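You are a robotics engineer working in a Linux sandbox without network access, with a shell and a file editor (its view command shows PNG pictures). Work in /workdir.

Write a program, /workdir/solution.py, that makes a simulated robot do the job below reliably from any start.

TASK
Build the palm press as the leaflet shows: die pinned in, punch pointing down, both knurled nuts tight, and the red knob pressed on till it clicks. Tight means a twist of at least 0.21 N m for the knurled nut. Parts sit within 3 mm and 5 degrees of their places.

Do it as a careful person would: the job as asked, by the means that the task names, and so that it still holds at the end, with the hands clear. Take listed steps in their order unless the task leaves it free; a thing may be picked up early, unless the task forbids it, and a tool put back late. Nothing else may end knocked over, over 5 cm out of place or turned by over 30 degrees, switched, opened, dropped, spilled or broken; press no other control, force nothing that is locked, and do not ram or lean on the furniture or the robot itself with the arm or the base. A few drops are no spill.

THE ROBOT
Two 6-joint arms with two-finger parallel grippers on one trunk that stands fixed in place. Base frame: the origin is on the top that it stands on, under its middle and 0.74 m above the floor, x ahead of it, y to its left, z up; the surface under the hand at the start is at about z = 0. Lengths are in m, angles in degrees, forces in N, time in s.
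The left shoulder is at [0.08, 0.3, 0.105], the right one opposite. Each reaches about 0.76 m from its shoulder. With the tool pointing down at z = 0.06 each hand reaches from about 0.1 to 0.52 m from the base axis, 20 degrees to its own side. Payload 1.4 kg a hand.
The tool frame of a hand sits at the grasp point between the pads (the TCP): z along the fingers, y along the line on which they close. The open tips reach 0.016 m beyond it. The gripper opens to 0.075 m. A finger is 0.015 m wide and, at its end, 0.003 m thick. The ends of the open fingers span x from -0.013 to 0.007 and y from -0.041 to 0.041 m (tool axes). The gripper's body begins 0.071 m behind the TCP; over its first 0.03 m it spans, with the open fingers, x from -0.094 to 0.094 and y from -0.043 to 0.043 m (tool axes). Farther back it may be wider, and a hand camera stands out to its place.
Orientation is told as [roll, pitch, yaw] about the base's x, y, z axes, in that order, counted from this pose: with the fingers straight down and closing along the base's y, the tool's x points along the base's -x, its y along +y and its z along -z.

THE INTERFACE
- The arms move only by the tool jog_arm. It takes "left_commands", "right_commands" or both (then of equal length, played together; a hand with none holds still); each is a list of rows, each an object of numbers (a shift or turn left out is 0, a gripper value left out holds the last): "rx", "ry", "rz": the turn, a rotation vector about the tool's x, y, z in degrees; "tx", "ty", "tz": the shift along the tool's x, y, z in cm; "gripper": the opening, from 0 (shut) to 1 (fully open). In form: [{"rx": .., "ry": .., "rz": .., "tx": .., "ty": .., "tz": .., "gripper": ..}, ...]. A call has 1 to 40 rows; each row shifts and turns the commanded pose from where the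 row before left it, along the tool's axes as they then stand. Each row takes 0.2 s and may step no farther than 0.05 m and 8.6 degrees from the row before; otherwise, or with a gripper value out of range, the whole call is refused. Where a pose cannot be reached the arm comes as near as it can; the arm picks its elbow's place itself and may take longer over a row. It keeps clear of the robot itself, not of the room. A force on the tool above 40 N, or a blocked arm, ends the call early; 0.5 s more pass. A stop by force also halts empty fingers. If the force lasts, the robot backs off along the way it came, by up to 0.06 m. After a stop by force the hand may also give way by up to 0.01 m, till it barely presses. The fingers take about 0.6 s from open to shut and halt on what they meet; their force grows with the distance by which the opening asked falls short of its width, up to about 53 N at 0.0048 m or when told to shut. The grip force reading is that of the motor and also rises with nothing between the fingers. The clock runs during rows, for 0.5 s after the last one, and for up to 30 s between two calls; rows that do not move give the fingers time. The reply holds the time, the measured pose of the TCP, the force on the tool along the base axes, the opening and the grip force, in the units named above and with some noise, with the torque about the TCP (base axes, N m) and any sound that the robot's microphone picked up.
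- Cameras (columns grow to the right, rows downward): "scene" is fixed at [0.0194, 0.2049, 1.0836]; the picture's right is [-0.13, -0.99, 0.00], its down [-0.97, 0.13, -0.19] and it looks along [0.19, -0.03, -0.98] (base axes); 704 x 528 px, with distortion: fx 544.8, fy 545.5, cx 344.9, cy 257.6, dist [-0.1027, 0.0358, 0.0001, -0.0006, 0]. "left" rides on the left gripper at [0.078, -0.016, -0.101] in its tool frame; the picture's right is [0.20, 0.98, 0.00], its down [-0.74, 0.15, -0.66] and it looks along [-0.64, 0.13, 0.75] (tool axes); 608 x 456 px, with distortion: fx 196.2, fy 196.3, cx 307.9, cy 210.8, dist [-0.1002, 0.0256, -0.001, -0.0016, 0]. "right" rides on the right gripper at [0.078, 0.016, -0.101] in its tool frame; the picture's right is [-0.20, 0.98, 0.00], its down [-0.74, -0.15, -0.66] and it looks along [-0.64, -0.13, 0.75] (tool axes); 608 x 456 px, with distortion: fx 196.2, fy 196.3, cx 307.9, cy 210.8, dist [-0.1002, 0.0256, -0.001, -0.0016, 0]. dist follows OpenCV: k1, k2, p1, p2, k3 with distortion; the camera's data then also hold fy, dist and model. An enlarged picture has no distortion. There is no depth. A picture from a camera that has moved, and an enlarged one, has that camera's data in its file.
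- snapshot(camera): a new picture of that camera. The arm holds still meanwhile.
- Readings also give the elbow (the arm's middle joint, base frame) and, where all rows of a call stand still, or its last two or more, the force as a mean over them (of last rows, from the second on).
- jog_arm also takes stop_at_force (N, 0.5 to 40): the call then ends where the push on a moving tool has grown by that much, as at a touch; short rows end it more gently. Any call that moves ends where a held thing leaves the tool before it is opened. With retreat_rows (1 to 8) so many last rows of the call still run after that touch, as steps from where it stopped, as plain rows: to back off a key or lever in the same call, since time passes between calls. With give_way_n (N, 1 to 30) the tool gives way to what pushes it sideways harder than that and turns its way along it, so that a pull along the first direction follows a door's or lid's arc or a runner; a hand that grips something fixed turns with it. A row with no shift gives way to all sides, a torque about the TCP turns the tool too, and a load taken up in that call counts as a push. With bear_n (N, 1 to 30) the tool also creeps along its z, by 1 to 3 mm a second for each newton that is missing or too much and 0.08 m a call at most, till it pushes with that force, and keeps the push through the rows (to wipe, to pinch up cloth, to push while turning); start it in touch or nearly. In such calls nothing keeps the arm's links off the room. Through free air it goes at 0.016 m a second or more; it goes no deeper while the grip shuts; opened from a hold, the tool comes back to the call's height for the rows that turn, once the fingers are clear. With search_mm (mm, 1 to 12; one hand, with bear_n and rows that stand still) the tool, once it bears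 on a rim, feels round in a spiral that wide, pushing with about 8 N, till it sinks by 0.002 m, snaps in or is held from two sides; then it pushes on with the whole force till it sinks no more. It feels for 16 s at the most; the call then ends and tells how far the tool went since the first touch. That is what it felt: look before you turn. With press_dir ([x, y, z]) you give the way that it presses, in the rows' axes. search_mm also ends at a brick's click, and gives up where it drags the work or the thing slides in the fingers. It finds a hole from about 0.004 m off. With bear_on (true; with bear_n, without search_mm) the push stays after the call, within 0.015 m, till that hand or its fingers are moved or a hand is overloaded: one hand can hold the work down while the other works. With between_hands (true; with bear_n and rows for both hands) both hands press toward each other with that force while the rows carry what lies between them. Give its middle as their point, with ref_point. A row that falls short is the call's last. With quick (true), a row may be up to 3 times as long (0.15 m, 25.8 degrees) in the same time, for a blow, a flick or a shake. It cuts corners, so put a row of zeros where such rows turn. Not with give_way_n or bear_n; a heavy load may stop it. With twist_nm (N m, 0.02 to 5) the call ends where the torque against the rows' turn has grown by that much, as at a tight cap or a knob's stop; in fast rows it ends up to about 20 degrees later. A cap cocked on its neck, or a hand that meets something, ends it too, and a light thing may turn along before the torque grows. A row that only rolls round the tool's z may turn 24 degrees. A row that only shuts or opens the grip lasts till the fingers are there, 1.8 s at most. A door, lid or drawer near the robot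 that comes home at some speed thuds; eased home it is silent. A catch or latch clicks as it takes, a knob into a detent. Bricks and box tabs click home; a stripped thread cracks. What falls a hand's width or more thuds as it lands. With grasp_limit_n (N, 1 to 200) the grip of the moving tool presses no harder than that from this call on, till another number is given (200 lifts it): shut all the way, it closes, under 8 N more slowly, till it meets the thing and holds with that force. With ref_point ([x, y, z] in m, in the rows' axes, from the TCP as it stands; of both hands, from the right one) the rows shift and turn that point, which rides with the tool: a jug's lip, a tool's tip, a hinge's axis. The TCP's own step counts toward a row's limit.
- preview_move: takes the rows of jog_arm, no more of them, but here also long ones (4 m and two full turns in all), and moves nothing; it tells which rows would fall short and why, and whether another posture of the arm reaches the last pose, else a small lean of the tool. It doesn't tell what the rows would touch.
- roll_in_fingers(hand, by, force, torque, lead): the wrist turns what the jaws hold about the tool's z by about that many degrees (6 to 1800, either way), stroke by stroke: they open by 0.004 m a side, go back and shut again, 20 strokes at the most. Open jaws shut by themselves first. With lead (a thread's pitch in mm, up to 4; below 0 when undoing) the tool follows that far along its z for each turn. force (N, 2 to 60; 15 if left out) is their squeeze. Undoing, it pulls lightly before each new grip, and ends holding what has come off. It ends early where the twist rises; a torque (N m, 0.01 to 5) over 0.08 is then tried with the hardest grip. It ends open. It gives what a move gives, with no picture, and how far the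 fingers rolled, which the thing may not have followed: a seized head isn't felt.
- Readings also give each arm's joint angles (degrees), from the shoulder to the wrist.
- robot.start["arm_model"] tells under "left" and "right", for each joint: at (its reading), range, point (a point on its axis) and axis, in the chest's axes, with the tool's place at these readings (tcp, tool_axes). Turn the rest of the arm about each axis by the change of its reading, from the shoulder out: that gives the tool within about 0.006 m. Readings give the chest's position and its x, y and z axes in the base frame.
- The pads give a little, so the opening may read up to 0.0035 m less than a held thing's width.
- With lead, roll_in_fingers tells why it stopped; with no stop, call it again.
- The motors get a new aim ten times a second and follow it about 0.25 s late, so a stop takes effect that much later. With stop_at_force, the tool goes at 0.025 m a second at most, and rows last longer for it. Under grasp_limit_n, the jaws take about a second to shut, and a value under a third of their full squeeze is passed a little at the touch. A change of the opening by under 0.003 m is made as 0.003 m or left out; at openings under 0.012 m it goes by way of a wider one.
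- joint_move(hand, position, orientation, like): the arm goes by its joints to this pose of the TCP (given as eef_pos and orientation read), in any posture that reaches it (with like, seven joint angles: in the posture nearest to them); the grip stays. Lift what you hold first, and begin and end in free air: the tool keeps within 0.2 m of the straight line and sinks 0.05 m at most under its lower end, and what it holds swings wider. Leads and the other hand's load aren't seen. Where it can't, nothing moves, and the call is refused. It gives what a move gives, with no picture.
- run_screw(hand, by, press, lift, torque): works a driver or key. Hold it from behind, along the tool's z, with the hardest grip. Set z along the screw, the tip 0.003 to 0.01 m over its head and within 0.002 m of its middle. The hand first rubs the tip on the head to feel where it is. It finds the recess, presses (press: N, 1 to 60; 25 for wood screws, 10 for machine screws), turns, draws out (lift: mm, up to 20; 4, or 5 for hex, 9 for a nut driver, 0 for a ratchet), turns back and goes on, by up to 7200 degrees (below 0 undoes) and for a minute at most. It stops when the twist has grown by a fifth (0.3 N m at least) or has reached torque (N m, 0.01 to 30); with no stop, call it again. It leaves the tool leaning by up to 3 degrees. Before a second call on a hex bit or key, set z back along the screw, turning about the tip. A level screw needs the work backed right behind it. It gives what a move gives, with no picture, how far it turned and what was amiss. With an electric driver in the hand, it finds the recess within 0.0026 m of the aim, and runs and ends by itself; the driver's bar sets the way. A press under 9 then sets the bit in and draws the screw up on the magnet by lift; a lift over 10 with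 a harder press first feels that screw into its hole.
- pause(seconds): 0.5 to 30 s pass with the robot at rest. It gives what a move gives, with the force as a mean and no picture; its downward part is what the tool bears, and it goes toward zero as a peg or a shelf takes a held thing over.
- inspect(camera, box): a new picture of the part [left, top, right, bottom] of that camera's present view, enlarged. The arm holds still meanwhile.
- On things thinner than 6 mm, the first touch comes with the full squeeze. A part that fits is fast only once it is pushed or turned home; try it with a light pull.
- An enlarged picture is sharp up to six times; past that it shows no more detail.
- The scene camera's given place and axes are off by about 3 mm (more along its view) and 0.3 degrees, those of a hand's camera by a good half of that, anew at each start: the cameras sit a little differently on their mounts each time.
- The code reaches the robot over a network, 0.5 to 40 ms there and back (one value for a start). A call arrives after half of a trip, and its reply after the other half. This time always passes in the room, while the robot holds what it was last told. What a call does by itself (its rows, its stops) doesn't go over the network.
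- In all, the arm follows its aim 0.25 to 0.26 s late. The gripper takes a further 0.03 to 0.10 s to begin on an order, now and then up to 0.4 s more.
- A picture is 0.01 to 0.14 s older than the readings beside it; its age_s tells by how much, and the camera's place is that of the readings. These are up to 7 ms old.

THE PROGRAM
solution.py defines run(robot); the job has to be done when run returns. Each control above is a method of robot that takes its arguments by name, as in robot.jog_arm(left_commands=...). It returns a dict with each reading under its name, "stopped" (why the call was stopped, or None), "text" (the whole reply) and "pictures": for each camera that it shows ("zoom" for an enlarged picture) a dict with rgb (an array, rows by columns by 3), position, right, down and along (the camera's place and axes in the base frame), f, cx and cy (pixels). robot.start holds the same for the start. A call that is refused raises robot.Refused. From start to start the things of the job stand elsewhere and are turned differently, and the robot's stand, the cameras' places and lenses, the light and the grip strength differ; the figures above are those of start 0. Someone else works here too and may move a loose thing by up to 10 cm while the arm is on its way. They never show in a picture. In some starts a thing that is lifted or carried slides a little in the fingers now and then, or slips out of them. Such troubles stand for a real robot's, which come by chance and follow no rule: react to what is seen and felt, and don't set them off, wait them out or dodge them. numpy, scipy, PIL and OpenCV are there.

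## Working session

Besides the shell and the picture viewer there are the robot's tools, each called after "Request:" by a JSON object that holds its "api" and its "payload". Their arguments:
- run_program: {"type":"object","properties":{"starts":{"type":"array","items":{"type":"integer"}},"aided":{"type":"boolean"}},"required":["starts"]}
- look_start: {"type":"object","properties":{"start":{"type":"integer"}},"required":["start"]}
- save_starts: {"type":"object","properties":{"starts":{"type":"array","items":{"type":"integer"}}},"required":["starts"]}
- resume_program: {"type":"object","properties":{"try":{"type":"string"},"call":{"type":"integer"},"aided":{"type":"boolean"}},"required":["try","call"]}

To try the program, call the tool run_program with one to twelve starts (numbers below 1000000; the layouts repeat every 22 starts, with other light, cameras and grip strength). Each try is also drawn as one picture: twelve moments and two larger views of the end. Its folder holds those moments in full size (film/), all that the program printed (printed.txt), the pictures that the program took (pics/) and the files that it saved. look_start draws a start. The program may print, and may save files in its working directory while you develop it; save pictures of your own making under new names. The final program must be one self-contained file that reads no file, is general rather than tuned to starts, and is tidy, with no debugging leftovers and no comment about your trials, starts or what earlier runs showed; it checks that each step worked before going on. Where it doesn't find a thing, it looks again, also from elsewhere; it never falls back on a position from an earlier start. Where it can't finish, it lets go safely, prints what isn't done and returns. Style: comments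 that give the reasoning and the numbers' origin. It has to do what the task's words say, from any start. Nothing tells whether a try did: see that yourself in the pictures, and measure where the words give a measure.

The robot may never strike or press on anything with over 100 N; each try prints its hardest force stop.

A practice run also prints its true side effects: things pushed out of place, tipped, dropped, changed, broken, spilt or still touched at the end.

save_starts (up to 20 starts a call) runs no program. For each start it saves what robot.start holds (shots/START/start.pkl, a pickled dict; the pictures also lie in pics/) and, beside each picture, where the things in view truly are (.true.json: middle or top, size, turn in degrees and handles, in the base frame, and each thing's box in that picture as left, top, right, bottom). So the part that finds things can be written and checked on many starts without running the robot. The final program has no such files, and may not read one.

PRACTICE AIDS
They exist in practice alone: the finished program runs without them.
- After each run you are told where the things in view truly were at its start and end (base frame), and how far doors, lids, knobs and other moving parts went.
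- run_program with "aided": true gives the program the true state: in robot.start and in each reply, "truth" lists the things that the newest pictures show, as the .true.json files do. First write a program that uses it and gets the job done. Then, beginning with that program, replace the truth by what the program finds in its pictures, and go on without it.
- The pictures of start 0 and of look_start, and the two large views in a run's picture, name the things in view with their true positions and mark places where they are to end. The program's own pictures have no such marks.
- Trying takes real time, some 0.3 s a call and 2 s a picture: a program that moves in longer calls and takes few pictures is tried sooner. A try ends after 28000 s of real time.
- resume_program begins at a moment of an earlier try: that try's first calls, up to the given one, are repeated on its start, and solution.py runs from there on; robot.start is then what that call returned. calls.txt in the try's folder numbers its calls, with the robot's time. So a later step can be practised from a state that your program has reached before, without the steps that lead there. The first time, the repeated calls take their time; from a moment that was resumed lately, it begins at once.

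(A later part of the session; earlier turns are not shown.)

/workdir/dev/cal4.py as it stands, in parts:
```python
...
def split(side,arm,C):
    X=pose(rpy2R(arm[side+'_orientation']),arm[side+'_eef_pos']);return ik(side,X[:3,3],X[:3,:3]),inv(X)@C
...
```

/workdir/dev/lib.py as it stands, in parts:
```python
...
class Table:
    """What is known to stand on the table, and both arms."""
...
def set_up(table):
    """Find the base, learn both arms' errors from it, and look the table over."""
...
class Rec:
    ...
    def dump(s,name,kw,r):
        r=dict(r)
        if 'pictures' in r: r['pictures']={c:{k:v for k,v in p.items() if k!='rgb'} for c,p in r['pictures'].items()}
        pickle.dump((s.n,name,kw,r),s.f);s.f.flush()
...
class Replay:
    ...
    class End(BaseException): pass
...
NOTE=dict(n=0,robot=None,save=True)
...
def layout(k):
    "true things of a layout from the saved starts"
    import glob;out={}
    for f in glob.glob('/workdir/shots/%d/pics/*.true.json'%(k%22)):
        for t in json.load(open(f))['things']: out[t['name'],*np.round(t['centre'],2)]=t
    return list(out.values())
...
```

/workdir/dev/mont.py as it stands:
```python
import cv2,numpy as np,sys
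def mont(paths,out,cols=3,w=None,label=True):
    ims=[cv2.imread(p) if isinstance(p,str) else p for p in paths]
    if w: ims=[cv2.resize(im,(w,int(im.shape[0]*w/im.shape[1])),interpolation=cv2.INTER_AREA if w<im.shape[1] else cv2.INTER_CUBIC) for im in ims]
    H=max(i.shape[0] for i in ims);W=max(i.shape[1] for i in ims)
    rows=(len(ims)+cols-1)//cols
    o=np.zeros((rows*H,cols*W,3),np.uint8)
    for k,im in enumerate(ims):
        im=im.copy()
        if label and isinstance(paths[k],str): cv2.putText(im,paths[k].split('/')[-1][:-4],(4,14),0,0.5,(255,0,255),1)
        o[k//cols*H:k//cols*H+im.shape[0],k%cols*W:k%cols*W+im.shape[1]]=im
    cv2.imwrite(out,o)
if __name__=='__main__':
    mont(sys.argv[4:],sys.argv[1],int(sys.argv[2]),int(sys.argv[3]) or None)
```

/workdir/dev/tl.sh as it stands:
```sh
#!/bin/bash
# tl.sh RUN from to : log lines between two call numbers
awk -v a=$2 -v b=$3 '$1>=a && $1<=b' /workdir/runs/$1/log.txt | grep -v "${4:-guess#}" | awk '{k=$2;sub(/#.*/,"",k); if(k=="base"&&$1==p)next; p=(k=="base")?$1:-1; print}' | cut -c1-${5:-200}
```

```bash
cd /workdir/dev; ls; cat aid.py build.py; ls -t t_*.py | head -5; cat t_x.py
```

```text
__pycache__
aid.py
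base.py
build.py
cal1.pkl
cal1.py
cal2.pkl
cal2.py
cal3.py
cal4.py
cal5.py
cal6.py
cal7.py
cal8.py
cmp.py
dims.py
dims2.py
e1.py
e2.py
e3.py
e4.py
e5.py
e6.py
e7.py
e8.py
e9.py
fd.py
fd2.py
grip.py
kin.py
kin0.py
lay.py
lay2.py
lib.py
meas.py
mont.py
o_71.py
o_71b.py
o_a.py
o_b.py
o_calls.py
o_coil.py
o_coil2.py
o_coil3.py
o_felt.py
o_held.py
o_held2.py
o_id.py
o_kept.py
o_l.py
o_l2.py
o_nut.py
o_oor.py
o_pale.py
o_pale2.py
o_pale3.py
o_plan.py
o_plan2.py
o_pv.py
o_pv2.py
o_pv3.py
o_pv4.py
o_relay.py
o_tr.py
o_txt.py
o_wall.py
plot.py
pv2.pkl
room.py
src
src_029
src_030
src_035
stiff.py
stiff2.py
stops.py
sub.py
t_cal.py
t_common.py
t_pv.py
t_seq.py
t_settle.py
t_views.py
t_x.py
tl.sh
vis.py
vv.py
x0.pkl
# ---- development helpers
import pickle,time,json,os,sys,traceback
np.set_printoptions(precision=2,suppress=True,linewidth=220)
NAMES={'brass die':DIE,'red die pin':PIN,'brass collar':COLLAR,'yellow press spring':SPRING,'white spacer':SPACER,'ram plate':RAM,'green crosshead':CROSSHEAD,'knurled nut':NUT,'push rod':ROD,'red palm knob':KNOB,'pin block':BLOCK,'wooden rest':REST,'leaflet':LEAFLET,'press base':BASE}
def from_truth(t):
    k=NAMES.get(t['name'])
    if k is None:
        k=SPOOL if 'spool' in t['name'] else ROLL if 'roll' in t['name'] or 'webbing' in t['name'] else None
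        if k is None: return None
    yaw=t['yaw']*DEG+(0 if k in(BLOCK,REST) else np.pi/2);c=np.array(t['centre'])
    if k is LEAFLET: return Thing(k,shift(c[0],c[1])@spin(yaw)@shift(-.029)@k.rests[0])
    return Thing(k,pose(rz(yaw),c-rz(yaw)@k.middle))
def true_things(reply): return [x for x in map(from_truth,reply['truth']) if x]
def drawn(pic,items,scale=1):
    im=cv2.resize(pic.rgb[...,::-1],None,fx=scale,fy=scale,interpolation=cv2.INTER_CUBIC)
    for solids,T in items:
        for u in outline(solids,T,pic,3)[1]: cv2.circle(im,tuple(np.round(((u+.5)*scale-.5)*16).astype(int)),8,(255,0,255),-1,cv2.LINE_AA,4)
    return im
def mm(d): return np.r_[d[:3]*1000,d[3:]/DEG]
class Watchdog(BaseException): pass
class Rec:
    """records all calls (without pixels: those are in pics/)"""
    def __init__(s,robot,limit=900,calls=1500):
        import signal
        def ring(*a): raise Watchdog('WATCHDOG alarm')
        try: signal.signal(signal.SIGALRM,ring);signal.alarm(limit+60)
        except Exception as e: print('no alarm',e)
        s.t0=time.time();s.limit=limit;s.calls=calls
        s.robot=robot;s.start=robot.start;s.Refused=robot.Refused;s.f=open('rec.pkl','wb');s.n=0;s.dump('start',{},robot.start)
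    def dump(s,name,kw,r):
        r=dict(r)
        if 'pictures' in r: r['pictures']={c:{k:v for k,v in p.items() if k!='rgb'} for c,p in r['pictures'].items()}
        pickle.dump((s.n,name,kw,r),s.f);s.f.flush()
    def __getattr__(s,name):
        def call(**kw):
            if time.time()-s.t0>s.limit or s.n>s.calls: raise Watchdog('WATCHDOG %d calls %d s'%(s.n,time.time()-s.t0))
            s.n+=1;r=getattr(s.robot,name)(**kw);s.dump(name,kw,r);return r
        return call
def load_rec(folder):
    f=open(folder+'/rec.pkl','rb');out=[]
    while True:
        try: out.append(pickle.load(f))
        except EOFError: break
    files=sorted((x for x in os.listdir(folder+'/pics') if x.endswith('.png') and not x.startswith('000_')),key=lambda x:int(x.split('_')[0]));k=0
    for n,name,kw,r in out:
        for c,p in (r.get('pictures') or {}).items():
            if n==0: p['file']=f'{folder}/pics/000_{c}.png'
            elif k<len(files): p['file']=f'{folder}/pics/{files[k]}';k+=1
    return out
def with_pixels(folder,e):
    r=dict(e[3])
    if r.get('pictures'): r['pictures']={c:dict(p,rgb=cv2.imread(p['file'])[...,::-1].copy()) for c,p in r['pictures'].items()}
    return r
class Replay:
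    class Refused(Exception): pass
    class End(BaseException): pass
    def __init__(s,folder,until=None):
        s.folder=folder;s.log=load_rec(folder);s.start=with_pixels(folder,s.log[0]);s.n=0;s.until=until
    def __getattr__(s,name):
        def call(**kw):
            s.n+=1
            if s.n>=len(s.log) or s.n==s.until or s.log[s.n][1]!=name: raise Replay.End(s.n)
            return with_pixels(s.folder,s.log[s.n])
        return call

NOTE=dict(n=0,robot=None,save=True)
def note(what,picture=None,kind=None,T=None,**kw):
    def f(v):
        if isinstance(v,np.ndarray): return str(mm(v) if v.shape==(6,) else v*1000)
        if isinstance(v,(float,np.floating)): return '%.1fmm'%(v*1000) if abs(v)<.2 and v!=0 else '%.2f'%v
        return str(v)
    n=NOTE['robot'].n if NOTE['robot'] else 0
    if picture is not None and NOTE['save']:
        NOTE['n']+=1;os.makedirs('n',exist_ok=True);im=drawn(picture,[(kind.solids,T)] if kind else [])
        cv2.imwrite('n/%03d_%s.jpg'%(NOTE['n'],what),im[::-1,::-1] if picture.rgb.shape[1]<700 else im);what+='#%d'%NOTE['n']
    print(n,what,kind.name if kind else '',*(k+'='+f(v) for k,v in kw.items()),flush=True,file=NOTE.get('log') or sys.stdout)

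class _P(pickle.Pickler):
    def persistent_id(s,o):
        if o is NOTE['robot']: return 'robot'
        if isinstance(o,(Kind,list)) and any(v is o for v in (HAND_BODY,*LOOSE,BASE,LEAFLET,ARM_FOOT,ARM_LINK,WHOLE_HAND)) or (isinstance(o,type) and o.__name__ in globals() and globals()[o.__name__] is o and o.__module__==Thing.__module__):
            for k,v in globals().items():
                if v is o: return k
class _U(pickle.Unpickler):
    def persistent_load(s,k): return NOTE['robot'] if k=='robot' else globals()[k]
def save_state(*x):
    n=NOTE['robot'].n;os.makedirs('st',exist_ok=True)
    for a in x[0].arms+[x[0].scene]: a.lens.hiders=[];a.lens.smooth=None;a.lens.rgb=a.lens.rgb[:1]
    for a in x[0].arms: a.reply={k:v for k,v in a.reply.items() if k!='pictures'}
    _P(open('st/%d.pkl'%n,'wb')).dump(x);note('state',x=x[1:])
def load_state(run,n):
    NOTE['robot'].n=n
    return _U(open('/workdir/runs/%s/st/%d.pkl'%(run,n),'rb')).load()

def keep_view(what,pic,kind,T):
    "saves a picture with its camera for fitting sizes later"
    os.makedirs('v',exist_ok=True);NOTE['v']=NOTE.get('v',0)+1
    d=dict(rgb=pic.rgb,right=pic.T[:3,0],down=pic.T[:3,1],along=pic.T[:3,2],position=pic.eye,f=pic.focal[0],fy=pic.focal[1],cx=pic.centre[0],cy=pic.centre[1])
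    arm=NOTE['arm']
    pickle.dump(dict(what=what,pic=d,grey=pic.grey,kind=kind.name,T=T,tool=arm.pose,opening=arm.opening),open('v/%03d_%s_%s.pkl'%(NOTE['v'],what,kind.name.replace(' ','')),'wb'))
def load_views(pattern):
    import glob;out=[]
    for f in sorted(glob.glob(pattern)):
        v=pickle.load(open(f,'rb'));p=v['pic']=Picture(v['pic']);p.grey=v['grey'];v['file']=f
        p.hiders=[(HAND_BODY,v['tool'])]+[(pieces,v['tool']@shift(y=sign*(v['opening']/2-MM))) for sign,pieces in FINGERS.items()];out.append(v)
    return out

def keep_patch(pic,paint,patch):
    "saves a picture with pose and hiders for tuning the search offline"
    if not NOTE.get('keep'): return
    os.makedirs('v',exist_ok=True);NOTE['v']=NOTE.get('v',0)+1
    import copy;p=copy.copy(pic);p.smooth=None
    if paint is not None and pic.dist.any(): p=None
    _P(open('v/%03d.pkl'%NOTE['v'],'wb')).dump((p,paint,patch))
def keep_held(pic,arm,T):
    if not NOTE.get('keep'): return
    os.makedirs('h',exist_ok=True);import copy;p=copy.copy(pic);p.smooth=None;p.rgb=None
    _P(open('h/%d.pkl'%NOTE['robot'].n,'wb')).dump((p,arm.held.kind,arm.held.T,T,arm.pose))
def load_patch(f):
    p,paint,patch=_U(open(f,'rb')).load()
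    if p is not None: p.smooth=cv2.GaussianBlur(p.rgb.astype(np.float32),(0,0),1.0)
    return p,paint,patch
def layout(k):
    "true things of a layout from the saved starts"
    import glob;out={}
    for f in glob.glob('/workdir/shots/%d/pics/*.true.json'%(k%22)):
        for t in json.load(open(f))['things']: out[t['name'],*np.round(t['centre'],2)]=t
    return list(out.values())
def compare(things,truth):
    left=list(things);bad=[];errs=[]
    for t in truth:
        x=from_truth(t);c=np.array(t['centre'])
        m=min((y for y in left if y.kind is x.kind),key=lambda y:norm(y.middle-c),default=None)
        if m is None or norm(m.middle-c)>(.05 if x.kind is LEAFLET else .02): bad.append('MISS %s %s'%(t['name'],c))
        else: left.remove(m);errs.append('%s %.0f/%.2f'%(x.kind.name[:6],norm(m.middle-c)*1000,m.score))
    print(*errs,sep=', ');print(*bad,*('EXTRA %s %s %.2f'%(y.kind.name,y.middle,y.score) for y in left),sep='; ')
import glob,sys
src=''.join(open(f).read() for f in sorted(glob.glob('/workdir/dev/src/*.py')))
aid=open('/workdir/dev/aid.py').read()
open('/workdir/dev/lib.py','w').write(src+'\n\n'+aid)
if len(sys.argv)>1:
    extra='' if sys.argv[1]=='final' else '\n\n'+aid+'\n\n'+open(sys.argv[1]).read()
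    open('/workdir/solution.py','w').write(src.rstrip('\n')+'\n'+extra)
t_x.py
t_pv.py
t_common.py
t_seq.py
t_views.py
_run=run
def run(robot):
    robot=NOTE['robot']=Rec(robot,limit=3200,calls=1800);NOTE['keep']=True;NOTE['log']=open('log.txt','w');t0=time.process_time()
    try: _run(robot)
    except (Exception,Watchdog) as e: print('CRASH',repr(e),traceback.format_exc()[-700:])
    print('cpu',round(time.process_time()-t0),'real',round(time.time()-robot.t0))
```

```bash
cd /workdir/dev; cat src/35_colours.py src/30_pictures.py
```

```text
# ---------------------------------------------------------------- finding things in pictures

def ramp(value, low, high):
    return np.clip((value - low) / (high - low), 0, 1)


def table_colour(picture):
    """The table is grey, so its median colour in a wide picture gives the light's cast."""
    grid = np.mgrid[0.1:0.45:0.02, -0.5:0.5:0.02, 0:1].reshape(3, -1).T
    columns, rows = picture.project(grid[picture.shows(grid)]).astype(int).T
    return np.median(picture.smooth[rows, columns] if len(rows) > 20
                     else picture.smooth.reshape(-1, 3), axis=0)


def paints(image, grey, window):
    """For each pixel, how surely (0 to 1) it is red, warm (brass, yellow, wood), green or pale.

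    Pale is what outshines the table within `window` pixels, so that sunlit patches do not count.
    """
    r, g, b = np.moveaxis(np.log(image * (grey.mean() / grey).astype(np.float32) + 12), 2, 0)
    red = ramp(r - g, 0.35, 0.55) * ramp((r - g) - (g - b), 0.15, 0.35)
    warm = ramp(r - b, 0.25, 0.45) * ramp(g - b, 0.12, 0.25) * (1 - red)
    green = ramp(g - r, 0.12, 0.25) * ramp(g - b, -0.08, 0.0)
    g = np.ascontiguousarray(g)
    # The opening alone would take the shadows round things for the table's own brightness.
    step = max(int(window / 8), 1)
    table = np.maximum(cv2.morphologyEx(g, cv2.MORPH_OPEN, np.ones((int(window) | 1,) * 2, np.uint8)),
                       cv2.resize(percentile_filter(g[::step, ::step], 35, 15), g.shape[::-1]))
    pale = ramp(g - table, 0.2, 0.4) * (1 - np.maximum(np.maximum(red, warm), green))
    return {"green": green, "red": red, "pale": pale, "warm": warm}


def blots(image, window):
    """What is a fifth lighter or darker than the `window` pixels round it, whatever its paint."""
    green = np.uint8(np.clip(image[..., 1], 0, 255))
    odd = np.abs(np.log((green + 12.0) / (cv2.medianBlur(green, int(window) | 1) + 12.0))) > 0.2
    return cv2.morphologyEx(np.uint8(odd), cv2.MORPH_CLOSE, np.ones((5, 5), np.uint8))


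class Clues:
    """A picture shrunk to `grain` metres a pixel at some point: its paints, and its edges by direction."""

    def __init__(self, picture, point, grain):
        self.picture = picture
        depth = max((point - picture.eye) @ picture.T[:3, 2], 0.03)
        self.scale = float(np.clip(depth / picture.focal[0] / grain, 0.1, 1))
        image = cv2.resize(picture.rgb, None, fx=self.scale, fy=self.scale,
                           interpolation=cv2.INTER_AREA).astype(np.float32)
        # No pale part is over 45 mm wide.
        self.paints = paints(image, picture.grey, 45 * MM / depth * picture.focal[0] * self.scale)
        light = cv2.GaussianBlur(np.log(image + 12), (0, 0), 0.7)
        dx, dy = (cv2.Sobel(light, -1, 1 - k, k) / 8 for k in (0, 1))
        self.edges = np.empty((8, *image.shape[:2]), np.float32)
        for k, angle in enumerate(np.arange(8) * np.pi / 8):
            c, s = np.float32(np.cos(angle)), np.float32(np.sin(angle))
            across = np.linalg.norm(dx * c + dy * s, axis=2) - np.linalg.norm(dy * c - dx * s, axis=2)
            self.edges[k] = ramp(across, 0.01, 0.12)

    def shrunk(self, pixels):
        return np.round((pixels + 0.5) * self.scale - 0.5).astype(int)

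    def edge_points(self, kind, T):
        """Points on the edges of a thing at T, and which of the eight directions each has."""
        points, _, normals = outline(kind.solids, T, self.picture, 2 / self.scale)
        return points, np.round(np.arctan2(normals[:, 1], normals[:, 0]) / (np.pi / 8)).astype(int) % 8

    def shifted(self, kind, T, shifts):
        """The merit (1 at most) and pose for the one of these shifts that puts most edges on edges."""
        points, bins = self.edge_points(kind, T)
        pixels = self.shrunk(self.picture.project(points + shifts[:, None]))
        columns, rows = np.moveaxis(np.clip(pixels, 0, np.array(self.edges.shape[:0:-1]) - 1), 2, 0)
        merits = self.edges[bins, rows, columns].sum(1) / max(len(bins), 12)
        return merits.max(), pose(at=shifts[merits.argmax()]) @ T

    def stencil(self, kind, T, corner, size):
        """Masks of where each paint of the kind shows, and (under None) of the whole thing."""
        masks = {}
        for solid in kind.solids:
            shape = (self.picture.project(apply(T, solid.corners)) + 0.5) * self.scale - 0.5 - corner
            hull = cv2.convexHull((np.clip(shape, -2000, 2000) * 16).astype(np.int32))
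            for paint in {solid.paint, None}:
                cv2.fillConvexPoly(masks.setdefault(paint, np.zeros(size[::-1], np.uint8)), hull, 1, shift=4)
        return masks

    def match(self, kind, T, reach):
        """Slide the thing, as it would look at T, up to `reach` shrunk pixels each way.

        Returns the best merit (edges where it has edges, its paint inside and none round it;
        1 at most) and the shift in pixels of the picture.
        """
        points, bins = self.edge_points(kind, T)
        if len(points) < 12:
            return 0.0, np.zeros(2)
        pixels = self.shrunk(self.picture.project(points))
        corner, size = pixels.min(0) - 4, np.ptp(pixels, axis=0) + 9

        def window(image, outside):
            move = np.float32([[1, 0, reach - corner[0]], [0, 1, reach - corner[1]]])
            return cv2.warpAffine(image, move, tuple(size + 2 * reach), flags=cv2.INTER_NEAREST,
                                  borderValue=outside)

        span = 2 * reach + 1
        edges = [window(image, 0.3) for image in self.edges]
        merit = sum(edges[k][y:y + span, x:x + span] for (x, y), k in zip(pixels - corner, bins)) / len(bins)
        masks = self.stencil(kind, T, corner, size)
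        inside = masks[kind.paint]
        band = (cv2.dilate(masks[None], np.ones((7, 7), np.uint8))
                - cv2.dilate(masks[None], np.ones((3, 3), np.uint8)))
        template = (inside / max(inside.sum(), 1) - band / max(band.sum(), 1)).astype(np.float32)
        merit += cv2.matchTemplate(window(self.paints[kind.paint], 0.5), template, cv2.TM_CCORR)
        _, best, _, at = cv2.minMaxLoc(merit)
        return best / 2, (np.array(at) - reach) / self.scale

    def slide(self, kind, T, distance):
        """The merit and pose of the thing after sliding it up to `distance` over the table."""
        middle = apply(T, kind.middle)
        depth = max((middle - self.picture.eye) @ self.picture.T[:3, 2], 0.03)
        merit, move = self.match(kind, T, int(distance / depth * self.picture.focal[0] * self.scale) + 1)
        found = self.picture.on_level(self.picture.project(middle) + move, middle[2])[0]
        return merit, pose(at=found - middle) @ T


# ---------------------------------------------------------------- measuring in pictures

class Picture:
    """A picture, its lens, and the camera's pose T (x to the right, y down, z along the view)."""

    def __init__(self, data):
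        self.rgb = data["rgb"]
        self.size = np.array(self.rgb.shape[1::-1])
        u, _, v = np.linalg.svd(np.array([data["right"], data["down"], data["along"]]).T)
        self.T = self.read = pose(u @ v, data["position"])
        self.focal = np.array([data["f"], data.get("fy", data["f"])])
        self.centre = np.array([data["cx"], data["cy"]])
        self.dist = np.array(data["dist"][:4]) if "dist" in data else np.zeros(4)
        self.smooth = cv2.GaussianBlur(self.rgb.astype(np.float32), (0, 0), 1.0)
        self.hiders = []    # (solids, pose) of whatever is known to stand in the view

    @property
    def eye(self):
        return self.T[:3, 3]

    def project(self, points):
        local = apply(inv(self.T), points)
        x, y = (local[..., k] / np.maximum(local[..., 2], 1e-3) for k in (0, 1))
        k1, k2, p1, p2 = self.dist
        r2 = np.minimum(x * x + y * y, 9.0)
        k = 1 + k1 * r2 + k2 * r2 * r2
        return np.stack([x * k + 2 * p1 * x * y + p2 * (r2 + 2 * x * x),
                         y * k + p1 * (r2 + 2 * y * y) + 2 * p2 * x * y], -1) * self.focal + self.centre

    def rays(self, pixels):
        flat = (np.reshape(pixels, (-1, 1, 2)) - self.centre) / self.focal
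        flat = cv2.undistortPoints(flat, np.eye(3), self.dist)[:, 0]
        return np.c_[flat, np.ones(len(flat))] @ self.T[:3, :3].T

    def on_level(self, pixels, z):
        """Where the pixels' rays meet the level z; far away if they never do."""
        rays = self.rays(pixels)
        return self.eye + rays * (z - self.eye[2]) / np.minimum(rays[:, 2:], -1e-3)

    def shows(self, points, border=3):
        """Which points lie inside the frame and behind nothing known."""
        pixels = self.project(points)
        shown = ((pixels > border) & (pixels < self.size - 1 - border)).all(1)
        shown &= (points - self.eye) @ self.T[:3, 2] > 0.01
        for solids, T in self.hiders:
            shown &= ~hidden(solids, T, self.eye, points)
        return shown


@functools.cache
def ball_round(*solids):
    """The middle of a ball that holds the solids, and its radius squared."""
    corners = np.vstack([solid.corners for solid in solids])
    return corners.mean(0), 1.05 * ((corners - corners.mean(0)) ** 2).sum(1).max()


def hidden(solids, T, eye, points):
    # Only rays that pass through the ball round the solids need a closer test.
    middle, square = ball_round(*solids)
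    way, rays = apply(T, middle) - eye, points - eye
    hid = (rays @ way) ** 2 > (way @ way - square) * np.einsum("ij,ij->i", rays, rays)
    if hid.any():
        back = inv(T)
        eye, points = apply(back, eye), apply(back, points[hid])
        hid[hid] = np.any([solid.hides(eye, points) for solid in solids], axis=0)
    return hid


def outline(solids, T, picture, spacing=4):
    """Points every few pixels along the edges in view, their pixels and their normals there."""
    eye = apply(inv(T), picture.eye)
    drawn = [solid.outline(eye, spacing * norm(eye - solid.corners.mean(0)) / picture.focal[0])
             for solid in solids if solid.edges]
    points = apply(T, np.vstack([p for p, _ in drawn]))
    along = np.vstack([t for _, t in drawn]) @ T[:3, :3].T
    shown = picture.shows(points) & ~hidden(solids, T, picture.eye, points)
    points, along = points[shown], along[shown]
    pixels = picture.project(points)
    run = picture.project(points + 0.1 * MM * along) - pixels
    run /= np.linalg.norm(run, axis=1, keepdims=True) + 1e-12
    return points, pixels, np.c_[-run[:, 1], run[:, 0]]


def find_edges(picture, pixels, normals, reach):
    """Along each normal: how far off the likeliest change of colour lies, and how sharp it is."""
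    steps = np.arange(-reach - 1, reach + 1.01, 0.5)
    across = (pixels[:, None] + steps[:, None] * normals[:, None]).astype(np.float32)
    aside = (normals[:, None, ::-1] * [1, -1]).astype(np.float32)
    colour = sum(cv2.remap(picture.smooth, across + np.float32(k) * aside, None, cv2.INTER_CUBIC,
                           borderMode=cv2.BORDER_REPLICATE) for k in (-1.5, 0, 1.5)) / 3
    slope, steps = np.linalg.norm(colour[:, 2:] - colour[:, :-2], axis=2), steps[1:-1]
    before, here, after = slope[:, :-2], slope[:, 1:-1], slope[:, 2:]
    nearness = np.exp(-0.5 * (steps[1:-1] / (0.7 * reach)) ** 2)
    merit = np.where((here >= before) & (here > after), np.sqrt(here) * nearness, 0)
    best = np.arange(len(merit)), merit.argmax(1)
    a, b, c = before[best], here[best], after[best]
    offset = steps[1:-1][best[1]] + 0.25 * (a - c) / np.minimum(a - 2 * b + c, -1e-6)
    return offset, np.where(merit[best] > 0, b, 0)


def spread(across, up, lean, yaw):
    """The covariance of a pose from its deviations in mm and degrees."""
    return np.diag(np.r_[np.array([across, across, up]) * MM, np.array([lean, lean, yaw]) * DEG] ** 2)


def fit(solids, T, pictures, covariance, reaches=(12, 8, 5, 3, 3, 2), about=(0, 0, 0)):
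    """Move the solids till their edges lie on those of the pictures.

    The search narrows through `reaches` (pixels), and the pose is held to T by `covariance`,
    which counts from the point `about` of the solids' frame. Returns the pose, the share of
    edge points that agree within a pixel, and the new covariance.
    """
    start, prior, agreement = T @ pose(at=about), np.linalg.inv(covariance), 0.0
    now, information = start, prior
    for reach in reaches:
        rows, offsets, sharpness = [], [], []
        for picture in pictures:
            points, pixels, normals = outline(solids, now @ pose(at=-np.array(about)), picture)
            if len(points):
                pull = np.stack([((picture.project(points + 1e-5 * axis) - pixels) * normals).sum(1)
                                 for axis in np.eye(3)], axis=1) / 1e-5
                rows.append(np.c_[pull, np.cross(points - now[:3, 3], pull)])
                offset, sharp = find_edges(picture, pixels, normals, reach)
                offsets.append(offset)
                sharpness.append(sharp)
        if sum(map(len, rows)) < 10:
            return T, 0.0, covariance
        J, offset, sharp = np.vstack(rows), np.concatenate(offsets), np.concatenate(sharpness)
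        step, gone = np.zeros(6), between(start, now)
        for scale in np.array([0.6, 0.4, 0.25, 0.25]) * reach:
            # Faint and stray edges count less. Neighbouring points err alike, so each one is
            # taken as good to 2 pixels only.
            weight = np.clip((sharp - 1.5) / 5, 0, 1) / (1 + ((offset - J @ step) / scale) ** 2) ** 2 / 4
            information = (J.T * weight) @ J + prior
            step = np.linalg.solve(information, (J.T * weight) @ offset - prior @ gone)
        now = nudged(now, step)
        agreement = np.mean((np.abs(offset - J @ step) < 1) & (sharp > 3))
    return now @ pose(at=-np.array(about)), agreement, np.linalg.inv(information)
```

```bash
cd /workdir/dev; ./tl.sh 035_start111 660 1100 'base#|lower|stroke|twist|guess' 200 | head -70; grep -n "guess" ../runs/035_start111/log.txt | awk '$1>0' | sed -n 1,5p
```

```text
660 base#252 press base ag=0.38 moved=[ 0.62  0.07  1.28 -0.02 -0.06  0.06]
661 after#255 crosshead ag=0.73 off=[-0.43 -0.37  0.14 -0.61 -1.2  -0.14] shown=0.95
661 state  x=(10,)
661 =====plan knurled nut merit=623.40 at=[ 295.55 -441.63    9.24] lean=0 how=('right', 0, 20, -30, 20, 89, 0) release=0.00
663 lying#256 knurled nut merit=0.68 ag=0.62 moved=[-1.02 -0.74  1.88 -0.33 -0.05 -0.  ] at=[ 294.52 -442.32   11.12]
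665 lying#257 knurled nut merit=0.67 ag=0.63 moved=[-0.3   0.11  0.13 -0.23 -0.02  0.01] at=[ 294.22 -442.18   11.25]
675 shut  gap=28.3mm force=59.50 aim=[-0.18  0.26 -0.18 -0.05  0.06 -0.04] pulled=[ 0.41 -0.39  0.38  0.03 -0.14  0.03]
676 held#258 knurled nut ag=0.73 moved=[ 0.26 -0.18  0.19 -0.27 -0.12  0.  ] grip=[ 1.03 -0.   12.34]
677 seating  merit=718.85 release=0.00
678 TROUBLE  why=the right arm stopped: stopped in row 9 (right hand): the held thing left the tool; the commanded pose is now the measured one
681 guess#259 crosshead n=15 best=[(0.63, 'crosshead'), (0.62, 'crosshead')] at=[578.87 -76.91   6.  ]
682 guess#260 die pin n=2 best=[(0.69, 'die pin'), (0.61, 'knob')] at=[564.24 -77.13  17.5 ]
683 guess#261 die pin n=1 best=[(0.87, 'die pin')] at=[549.27 227.24  17.5 ]
684 guess#262 die pin n=1 best=[(0.75, 'die pin')] at=[612.86 226.42  17.5 ]
685 guess#263 ram plate n=14 best=[(0.79, 'ram plate'), (0.51, 'ram plate')] at=[540.56 -34.96  19.  ]
685 guess#264 ram plate n=79 best=[(0.96, 'ram plate'), (0.66, 'ram plate'), (0.61, 'ram plate')] at=[544.81 -33.92  16.  ]
686 guess#265 ram plate n=15 best=[(0.39, 'ram plate'), (0.37, 'ram plate')] at=[540.08 257.55  19.  ]
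686 guess#266 ram plate n=135 best=[(0.97, 'ram plate'), (0.67, 'ram plate'), (0.64, 'ram plate')] at=[544.32 269.15  16.  ]
687 guess#267 knurled nut n=21 best=[(1.04, 'knurled nut'), (0.84, 'knurled nut'), (0.73, 'knurled nut')] at=[609.33 100.39  14.52]
688 guess#268 wooden rest n=50 best=[(0.49, 'wooden rest'), (0.41, 'wooden rest'), (0.35, 'die')] at=[399.11 193.16   9.85]
688 guess#269 die n=120 best=[(0.68, 'die'), (0.59, 'die'), (0.58, 'die')] at=[399.11 193.16   9.85]
689 guess#270 push rod n=3 best=[(0.59, 'push rod')] at=[ 564.69 -422.55   10.  ]
690 guess#271 push rod n=2 best=[(0.62, 'push rod')] at=[549.09 -77.84  10.  ]
691 guess#272 collar n=2 best=[(0.85, 'collar'), (0.78, 'push rod')] at=[ 409.09 -341.65   10.  ]
692 guess#273 collar n=2 best=[(0.86, 'collar'), (0.77, 'push rod')] at=[550.07  98.27  10.  ]
693 guess#274 knurled nut n=1 best=[(0.48, 'knurled nut')] at=[506.99 233.99   9.  ]
693 guess#275 knurled nut n=61 best=[(1.03, 'knurled nut'), (0.85, 'knurled nut'), (0.75, 'knurled nut')] at=[506.99 233.99   9.  ]
694 guess#276 knurled nut n=1 best=[(1.13, 'knurled nut')] at=[ 403.33 -331.98    9.  ]
694 guess#277 knurled nut n=61 best=[(1.2, 'knurled nut'), (0.89, 'knurled nut'), (0.89, 'knurled nut')] at=[ 403.33 -331.98    9.  ]
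695 guess#278  n=1 best=[] at=[518.45 248.93   9.  ]
695 guess#279 knurled nut n=61 best=[(0.99, 'knurled nut'), (0.9, 'knurled nut'), (0.68, 'knurled nut')] at=[518.45 248.93   9.  ]
696 guess#280  n=1 best=[] at=[590.03 -76.28   9.  ]
696 guess#281 knurled nut n=61 best=[(1.19, 'knurled nut'), (1.05, 'knurled nut'), (0.74, 'knurled nut')] at=[590.03 -76.28   9.  ]
697 guess#282  n=1 best=[] at=[590.03 -76.28   9.  ]
697 guess#283 knurled nut n=61 best=[(1.19, 'knurled nut'), (0.78, 'knurled nut'), (0.74, 'knurled nut')] at=[590.03 -76.28   9.  ]
698 guess#284  n=1 best=[] at=[567.82 242.88   9.  ]
698 guess#285  n=61 best=[] at=[567.82 242.88   9.  ]
699 guess#286  n=1 best=[] at=[633.3  244.13   9.  ]
699 guess#287  n=61 best=[] at=[633.3  244.13   9.  ]
700 guess#288  n=1 best=[] at=[621.78 322.35   9.  ]
700 guess#289 knurled nut n=61 best=[(0.73, 'knurled nut'), (0.67, 'knurled nut'), (0.64, 'knurled nut')] at=[621.78 322.35   9.  ]
701 guess#290  n=1 best=[] at=[225.71 -78.77   9.  ]
701 guess#291  n=46 best=[] at=[225.71 -78.77   9.  ]
701 lookout  side=right q=[38.  8. 67. 84. 90. 47.] gain=47 of=47 lack=['knurled nut']
705 guess#292 crosshead n=15 best=[(0.79, 'crosshead'), (0.64, 'crosshead')] at=[ 575.14 -132.42    6.  ]
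706 guess#293 crosshead n=11 best=[(0.79, 'crosshead'), (0.74, 'crosshead')] at=[551.35 -57.92   6.  ]
707 guess#294 ram plate n=15 best=[(0.8, 'ram plate'), (0.43, 'ram plate')] at=[ 554.78 -147.9    19.  ]
707 guess#295 ram plate n=135 best=[(1.28, 'ram plate'), (1.26, 'ram plate'), (1.25, 'ram plate')] at=[ 560.84 -155.74   16.  ]
708 guess#296 ram plate n=15 best=[(0.49, 'ram plate'), (0.38, 'ram plate')] at=[ 581.92 -171.53   19.  ]
708 guess#297 ram plate n=135 best=[(0.92, 'ram plate'), (0.76, 'ram plate'), (0.44, 'ram plate')] at=[ 588.99 -180.25   16.  ]
709 guess#298 ram plate n=15 best=[(0.63, 'ram plate'), (0.47, 'ram plate')] at=[507.05 115.76  19.  ]
709 guess#299 ram plate n=135 best=[(1.29, 'ram plate'), (1.29, 'ram plate'), (1.27, 'ram plate')] at=[511.34 117.71  16.  ]
710 guess#300 ram plate n=10 best=[(0.35, 'ram plate')] at=[527.64 135.62  19.  ]
710 guess#301 ram plate n=134 best=[(0.92, 'ram plate'), (0.53, 'ram plate'), (0.43, 'ram plate')] at=[538.02 135.33  16.  ]
711 guess#302 knurled nut n=3 best=[(0.63, 'knurled nut'), (0.58, 'spacer'), (0.39, 'ram plate')] at=[493.07 226.42  19.  ]
711 guess#303 knurled nut n=103 best=[(0.85, 'knurled nut'), (0.72, 'knurled nut'), (0.6, 'knurled nut')] at=[505.27 227.95  16.  ]
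712 guess#304 pin block n=61 best=[(0.51, 'pin block'), (0.5, 'spring'), (0.48, 'pin block')] at=[399.07 190.48   9.85]
712 guess#305 die n=120 best=[(0.71, 'die'), (0.63, 'die'), (0.59, 'die')] at=[399.07 190.48   9.85]
713 guess#306 collar n=2 best=[(0.96, 'collar'), (0.76, 'push rod')] at=[ 408.13 -343.55   10.  ]
714 guess#307 collar n=2 best=[(0.81, 'collar'), (0.65, 'push rod')] at=[553.93  83.72  10.  ]
715 guess#308  n=1 best=[] at=[247.01  49.61  33.  ]
715 guess#309  n=31 best=[] at=[247.01  49.61  33.  ]
716 guess#310 knurled nut n=1 best=[(0.63, 'knurled nut')] at=[505.7  234.05   9.  ]
716 guess#311 knurled nut n=61 best=[(1.08, 'knurled nut'), (0.82, 'knurled nut'), (0.79, 'knurled nut')] at=[505.7  234.05   9.  ]
717 guess#312 knurled nut n=1 best=[(0.94, 'knurled nut')] at=[ 401.81 -331.25    9.  ]
717 guess#313 knurled nut n=61 best=[(1.21, 'knurled nut'), (0.81, 'knurled nut'), (0.8, 'knurled nut')] at=[ 401.81 -331.25    9.  ]
718 guess#314 knurled nut n=1 best=[(0.63, 'knurled nut')] at=[527.   253.01   9.  ]
718 guess#315 knurled nut n=61 best=[(1.2, 'knurled nut'), (1.13, 'knurled nut'), (0.82, 'knurled nut')] at=[527.   253.01   9.  ]
719 guess#316 knurled nut n=1 best=[(0.64, 'knurled nut')] at=[527.   253.01   9.  ]
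719 guess#317 knurled nut n=61 best=[(1.17, 'knurled nut'), (1.11, 'knurled nut'), (0.89, 'knurled nut')] at=[527.   253.01   9.  ]
1:4 guess#1 press base n=30 best=[(1.44, 'press base'), (0.95, 'press base')] at=[292.36 -29.72  75.3 ]
20:45 guess#18 crosshead n=15 best=[(1.73, 'crosshead'), (1.71, 'crosshead')] at=[ 423.77 -307.83    6.  ]
21:46 guess#19 crosshead n=15 best=[(0.81, 'crosshead'), (0.53, 'crosshead')] at=[ 585.16 -111.12    6.  ]
22:47 guess#20 knob n=2 best=[(0.86, 'knob'), (0.67, 'die pin')] at=[565.66 -80.17  17.5 ]
23:48 guess#21 die pin n=1 best=[(0.84, 'die pin')] at=[553.01 221.76  17.5 ]
```

```bash
cd /workdir/dev; grep -h " leaflet" ../runs/035_start1*/log.txt | cut -c1-120 | grep merit | head -30; cd ../runs/035_start111/n; python3 /workdir/dev/mont.py /workdir/view/a.png 4 1600 259_* 264_* 267_* 275_* 276_* 277_* 281_* 312_* 313_* 315_* 272_* 295_*
```

```text
22 leaflet  merit=0.64 at=[560.    50.   133.11] yaw=3.00
41 leaflet  merit=0.73 at=[544.    50.   133.11] yaw=3.00
22 leaflet  merit=0.69 at=[408.    50.   133.11] yaw=-30.00
41 leaflet  merit=0.71 at=[584.    40.   133.11] yaw=0.00
29 leaflet  merit=0.69 at=[560.   -20.   133.11] yaw=0.00
48 leaflet  merit=0.74 at=[560.   -20.   133.11] yaw=0.00
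22 leaflet  merit=0.66 at=[400.   100.   133.11] yaw=-30.00
41 leaflet  merit=0.79 at=[584.   -40.   133.11] yaw=0.00
22 leaflet  merit=0.62 at=[ 536.   -170.    133.11] yaw=-3.00
41 leaflet  merit=0.89 at=[ 528.   -170.    133.11] yaw=0.00
22 leaflet  merit=0.65 at=[560.    30.   133.11] yaw=6.00
41 leaflet  merit=0.77 at=[576.    20.   133.11] yaw=-3.00
22 leaflet  merit=0.75 at=[536.   150.   133.11] yaw=0.00
41 leaflet  merit=0.64 at=[400.    70.   133.11] yaw=-30.00
22 leaflet  merit=0.59 at=[408.    80.   133.11] yaw=-27.00
41 leaflet  merit=0.84 at=[568.   -20.   133.11] yaw=-6.00
22 leaflet  merit=0.66 at=[400.    50.   133.11] yaw=-30.00
41 leaflet  merit=0.76 at=[576.   -70.   133.11] yaw=3.00
22 leaflet  merit=0.64 at=[400.   100.   133.11] yaw=-30.00
41 leaflet  merit=0.83 at=[568.   -40.   133.11] yaw=0.00
22 leaflet  merit=0.66 at=[520.   -90.   133.11] yaw=-3.00
41 leaflet  merit=0.81 at=[520.   -90.   133.11] yaw=0.00
24 leaflet  merit=0.67 at=[560.    20.   133.11] yaw=6.00
43 leaflet  merit=0.71 at=[584.    20.   133.11] yaw=3.00
```

View /workdir/view/a.png

```text
read_image /workdir/view/a.png failed: ret.returncode=1, ret.stderr=b'convert: the picture is 6400x3582 pixels; each side may be at most 4096\n'
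```

```bash
cd /workdir/runs/035_start111/n; python3 /workdir/dev/mont.py /workdir/view/a.png 4 380 259_* 264_* 267_* 275_* 276_* 277_* 281_* 312_* 313_* 315_* 272_* 295_*; grep -n "leaflet" ../log.txt | head; ls | grep leaflet; ls ../pics | sed -n 1,40p | tr '\n' ' '
```

```text
10:22 leaflet  merit=0.69 at=[408.    50.   133.11] yaw=-30.00
19:41 leaflet  merit=0.71 at=[584.    40.   133.11] yaw=0.00
000_left.json 000_left.png 000_right.json 000_right.png 000_scene.json 000_scene.png 004_scene.json 004_scene.png 005_zoom.json 005_zoom.png 008_zoom.json 008_zoom.png 010_zoom.json 010_zoom.png 013_zoom.json 013_zoom.png 015_zoom.json 015_zoom.png 018_zoom.json 018_zoom.png 020_zoom.json 020_zoom.png 023_zoom.json 023_zoom.png 025_zoom.json 025_zoom.png 028_left.json 028_left.png 032_zoom.json 032_zoom.png 034_zoom.json 034_zoom.png 037_zoom.json 037_zoom.png 039_zoom.json 039_zoom.png 042_zoom.json 042_zoom.png 044_zoom.json 044_zoom.png 
```

View /workdir/view/a.png

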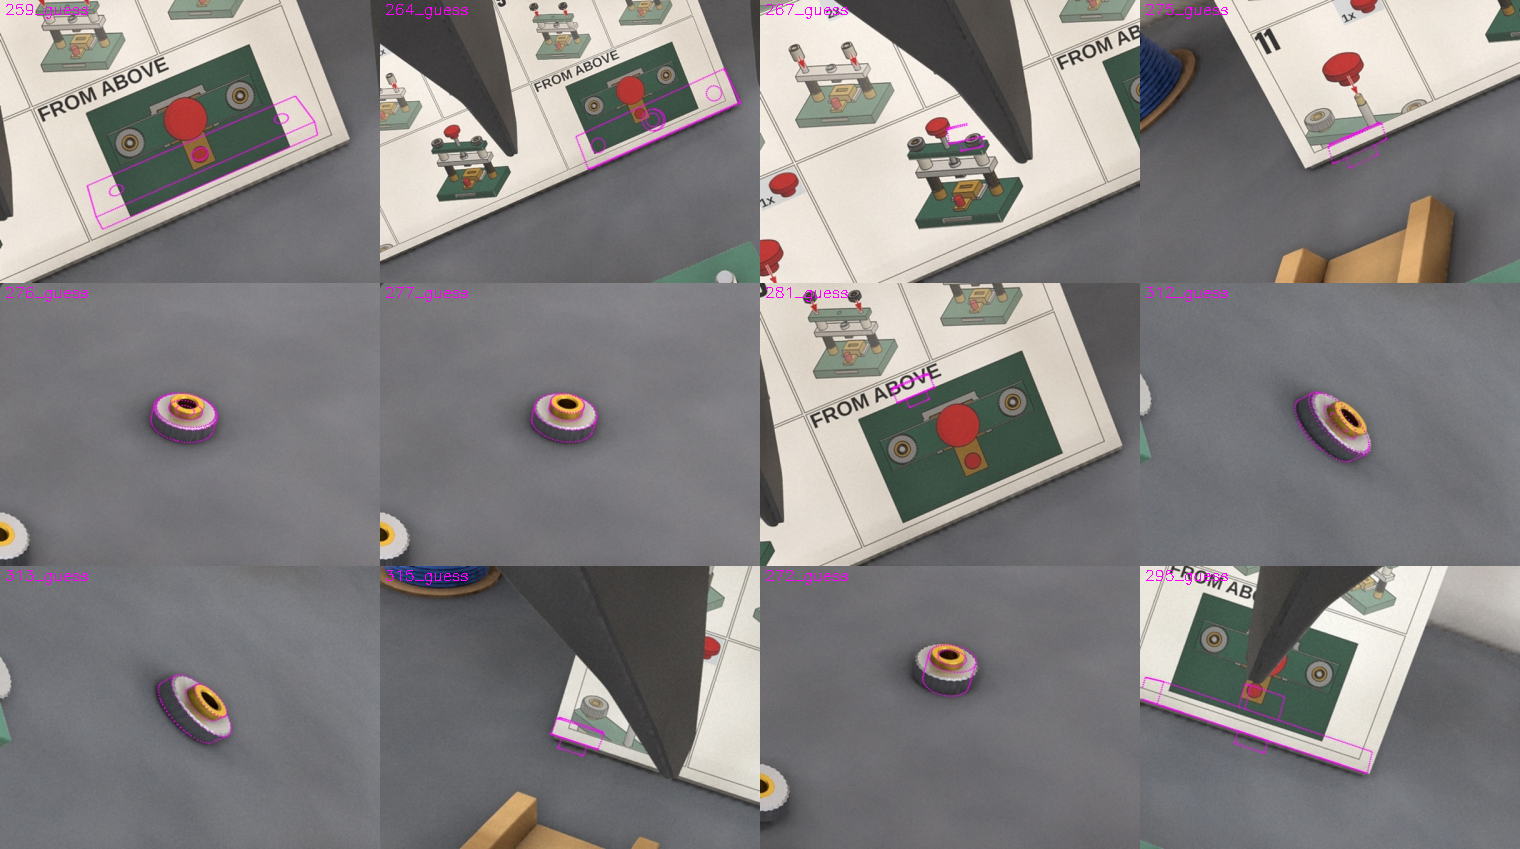

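```bash
cd /workdir/dev; grep -vE "guess|base#|lower" ../runs/035_start111/log.txt | awk '$1>700' | cut -c1-170 | grep -vE "stroke" | sed -n 1,90p
```

```text
701 lookout  side=right q=[38.  8. 67. 84. 90. 47.] gain=47 of=47 lack=['knurled nut']
724 lookout  side=left q=[41.  7. 70. 84. 90. 46.] gain=113 of=129 lack=['knurled nut']
751 lookout  side=left q=[19.  9. 68. 84. 90. 57.] gain=72 of=72 lack=['knurled nut']
772 lookout  side=left q=[  8.   9.  67.  84.  90. -56.] gain=48 of=80 lack=['knurled nut']
798 lookout  side=left q=[50. 11. 72. 84. 90. 96.] gain=48 of=56 lack=['knurled nut']
815 lookout  side=left q=[17.  8. 72. 84. 90. -3.] gain=24 of=32 lack=[]
815 =====plan knurled nut merit=702.65 at=[ 375.73 -196.78    8.78] lean=0 how=('right', 0, 20, 15, 20, 89, 0) release=0.00
818 lying#456 knurled nut merit=0.59 ag=0.63 moved=[ 2.83  1.19 -0.23  0.06 -0.2   0.  ] at=[ 378.53 -195.6     8.54]
820 lying#457 knurled nut merit=0.64 ag=0.61 moved=[-0.11 -0.18  0.3  -0.13 -0.18  0.01] at=[ 378.4  -195.76    8.84]
824 shut  gap=28.2mm force=49.80 aim=[-0.3  -0.13 -0.26 -0.04  0.05  0.04] pulled=[ 0.22 -0.11 -0.93 -0.04 -0.21  0.17]
825 held#458 knurled nut ag=0.75 moved=[-0.12 -0.03  0.6  -0.12 -0.03 -0.  ] grip=[ 0.41  0.02 10.64]
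826 seating  merit=609.28 release=0.00
828 held#459 knurled nut ag=0.75 moved=[ 0.   -0.   -0.02 -0.03 -0.   -0.  ] grip=[ 0.42  0.02 10.65]
834 held#462 knurled nut ag=0.74 moved=[ 0.01  0.06 -0.03  0.    0.01  0.  ] grip=[ 0.38  0.01 10.7 ]
845 start  off=[ 0.92  0.96  1.33  0.31 -0.22 -0.04]
851 on stud  by=7.7mm
888 twist  twist=0.0 lag=0.94 why=None
889 twist  twist=0.04 lag=0.85 why=None
890 twist  twist=0.02 lag=0.82 why=None
891 twist  twist=0.01 lag=1.13 why=None
892 twist  twist=0.01 lag=0.71 why=None
893 twist  twist=0.06 lag=1.08 why=None
894 twist  twist=0.05 lag=1.16 why=None
895 twist  twist=-0.01 lag=1.24 why=None
896 twist  twist=0.06 lag=0.99 why=None
897 twist  twist=0.07 lag=1.16 why=None
898 twist  twist=-0.01 lag=1.34 why=None
899 twist  twist=0.08 lag=1.11 why=None
900 twist  twist=0.02 lag=1.12 why=None
901 twist  twist=0.04 lag=1.08 why=None
902 twist  twist=0.01 lag=1.21 why=None
915 twist  twist=-0.03 lag=1.14 why=None
916 twist  twist=0.02 lag=0.94 why=None
917 twist  twist=0.0 lag=1.01 why=None
918 twist  twist=0.0 lag=0.98 why=None
919 twist  twist=-0.04 lag=0.99 why=None
920 twist  twist=0.05 lag=1.16 why=None
921 twist  twist=0.03 lag=1.44 why=None
922 twist  twist=0.06 lag=1.20 why=None
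923 twist  twist=0.0 lag=0.87 why=None
924 twist  twist=0.01 lag=0.86 why=None
925 twist  twist=0.03 lag=1.22 why=None
926 twist  twist=-0.01 lag=1.25 why=None
927 twist  twist=0.05 lag=1.11 why=None
928 twist  twist=0.02 lag=0.83 why=None
929 twist  twist=0.01 lag=1.26 why=None
942 twist  twist=-0.03 lag=1.04 why=None
943 twist  twist=0.04 lag=0.85 why=None
944 twist  twist=-0.02 lag=0.92 why=None
945 twist  twist=0.02 lag=0.99 why=None
946 twist  twist=0.0 lag=0.77 why=None
947 twist  twist=0.02 lag=1.01 why=None
948 twist  twist=0.01 lag=1.01 why=None
949 twist  twist=-0.02 lag=1.16 why=None
950 twist  twist=0.05 lag=1.49 why=None
951 twist  twist=0.02 lag=1.31 why=None
952 twist  twist=0.0 lag=1.29 why=None
953 twist  twist=0.05 lag=0.73 why=None
954 twist  twist=0.04 lag=1.40 why=None
955 twist  twist=0.02 lag=1.32 why=None
956 twist  twist=0.0 lag=0.85 why=None
969 twist  twist=-0.01 lag=0.77 why=None
970 twist  twist=0.01 lag=1.04 why=None
971 twist  twist=-0.01 lag=0.91 why=None
972 twist  twist=0.0 lag=1.18 why=None
973 twist  twist=-0.02 lag=0.92 why=None
974 twist  twist=-0.01 lag=0.79 why=None
975 twist  twist=-0.02 lag=1.15 why=None
976 twist  twist=0.01 lag=1.02 why=None
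977 twist  twist=0.0 lag=0.96 why=None
978 twist  twist=0.0 lag=1.22 why=None
979 twist  twist=-0.03 lag=1.15 why=None
980 twist  twist=-0.02 lag=0.78 why=None
981 twist  twist=-0.01 lag=0.84 why=None
982 twist  twist=-0.07 lag=0.66 why=None
983 twist  twist=-0.03 lag=0.70 why=None
1000 twist  twist=0.18 lag=2.83 why=None
1001 twist  twist=0.45 lag=4.50 why=None
1002 twist  twist=0.56 lag=4.80 why=None
1011 after#467 knurled nut ag=0.64 off=[ 0.82 -0.11  0.62 -0.21  0.26  0.  ] shown=0.94
1011 state  x=(11,)
1011 =====plan knurled nut merit=0.00 at=[627.63 252.07  14.49] lean=90 how=None release=0.00
1011 TROUBLE  why=no grip brings the knurled nut to its place
1034 lookout  side=left q=[-6. 10. 69. 84. 90. -1.] gain=20 of=20 lack=['knurled nut']
1054 lookout  side=left q=[ -3.   9.  69.  84.  90. -97.] gain=88 of=112 lack=['knurled nut']
1070 lookout  side=right q=[  29.    9.   71.   84.   90. -106.] gain=80 of=112 lack=['knurled nut']
1103 lookout  side=left q=[ 9. 11. 68. 84. 90.  2.] gain=72 of=88 lack=['knurled nut']
1125 lookout  side=left q=[31. 10. 72. 84. 90. 48.] gain=80 of=112 lack=['knurled nut']
1150 lookout  side=left q=[11.  9. 71. 84. 90. 46.] gain=64 of=96 lack=['knurled nut']
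1165 lookout  side=left q=[ -25.    9.   72.   84.   90. -101.] gain=48 of=80 lack=['knurled nut']
```

```bash
cd /workdir/dev; python3 build.py; cp lib.py lib35.py; cat > o_leaf.py <<'EOF'
import lib35 as L, sys, glob, pickle, copy
from lib35 import *
NOTE['save']=False; NOTE['log']=open('/dev/null','w')
for folder in sorted(sum((glob.glob('/workdir/runs/'+p) for p in sys.argv[1:]),[])):
    R=Replay(folder); NOTE['robot']=R; got=[]
    orig=L.__dict__.get('_fl') or L.find_leaflet; L._fl=orig
    def fl(table,picture): 
        p=copy.copy(picture); p.hiders=[]; p.smooth=None; got.append((p,table.base.T.copy()))
        if len(got)==2: raise Replay.End()
    L.find_leaflet=fl
    try: L.set_up(Table(R))
    except Replay.End: pass
    k=int(folder.split('start')[1]); tr=layout(k)
    pickle.dump((got,[t for t in tr if t['name'] in('leaflet','press base')]),open('/workdir/dev/leaf/%s.pkl'%folder.split('/')[-1],'wb'))
    print(folder,len(got),flush=True)
EOF
mkdir -p leaf; (python3 o_leaf.py '035*' > /tmp/l1.txt 2>&1 &) ; python3 o_leaf.py '033*' '030*' 2>&1 | tail -30; cat /tmp/l1.txt
```

```text
/workdir/runs/030_start45 2
/workdir/runs/030_start70 2
/workdir/runs/030_start71 0
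/workdir/runs/030_start72 2
/workdir/runs/030_start73 2
/workdir/runs/030_start74 2
/workdir/runs/030_start75 2
/workdir/runs/030_start76 2
/workdir/runs/030_start77 2
/workdir/runs/030_start79 2
/workdir/runs/030_start80 2
/workdir/runs/030_start83 2
/workdir/runs/033_start100 1
/workdir/runs/033_start103 2
/workdir/runs/033_start104 2
/workdir/runs/033_start106 2
/workdir/runs/033_start107 2
/workdir/runs/033_start108 2
/workdir/runs/033_start109 2
/workdir/runs/033_start45 2
/workdir/runs/033_start71 2
/workdir/runs/033_start72 2
/workdir/runs/033_start73 2
/workdir/runs/033_start83 2
/workdir/runs/035_start110 2
/workdir/runs/035_start111 2
/workdir/runs/035_start112 2
/workdir/runs/035_start113 2
/workdir/runs/035_start114 2
/workdir/runs/035_start115 2
/workdir/runs/035_start118 2
/workdir/runs/035_start119 2
/workdir/runs/035_start120 2
/workdir/runs/035_start121 2
/workdir/runs/035_start123 2
/workdir/runs/035_start124 2
```

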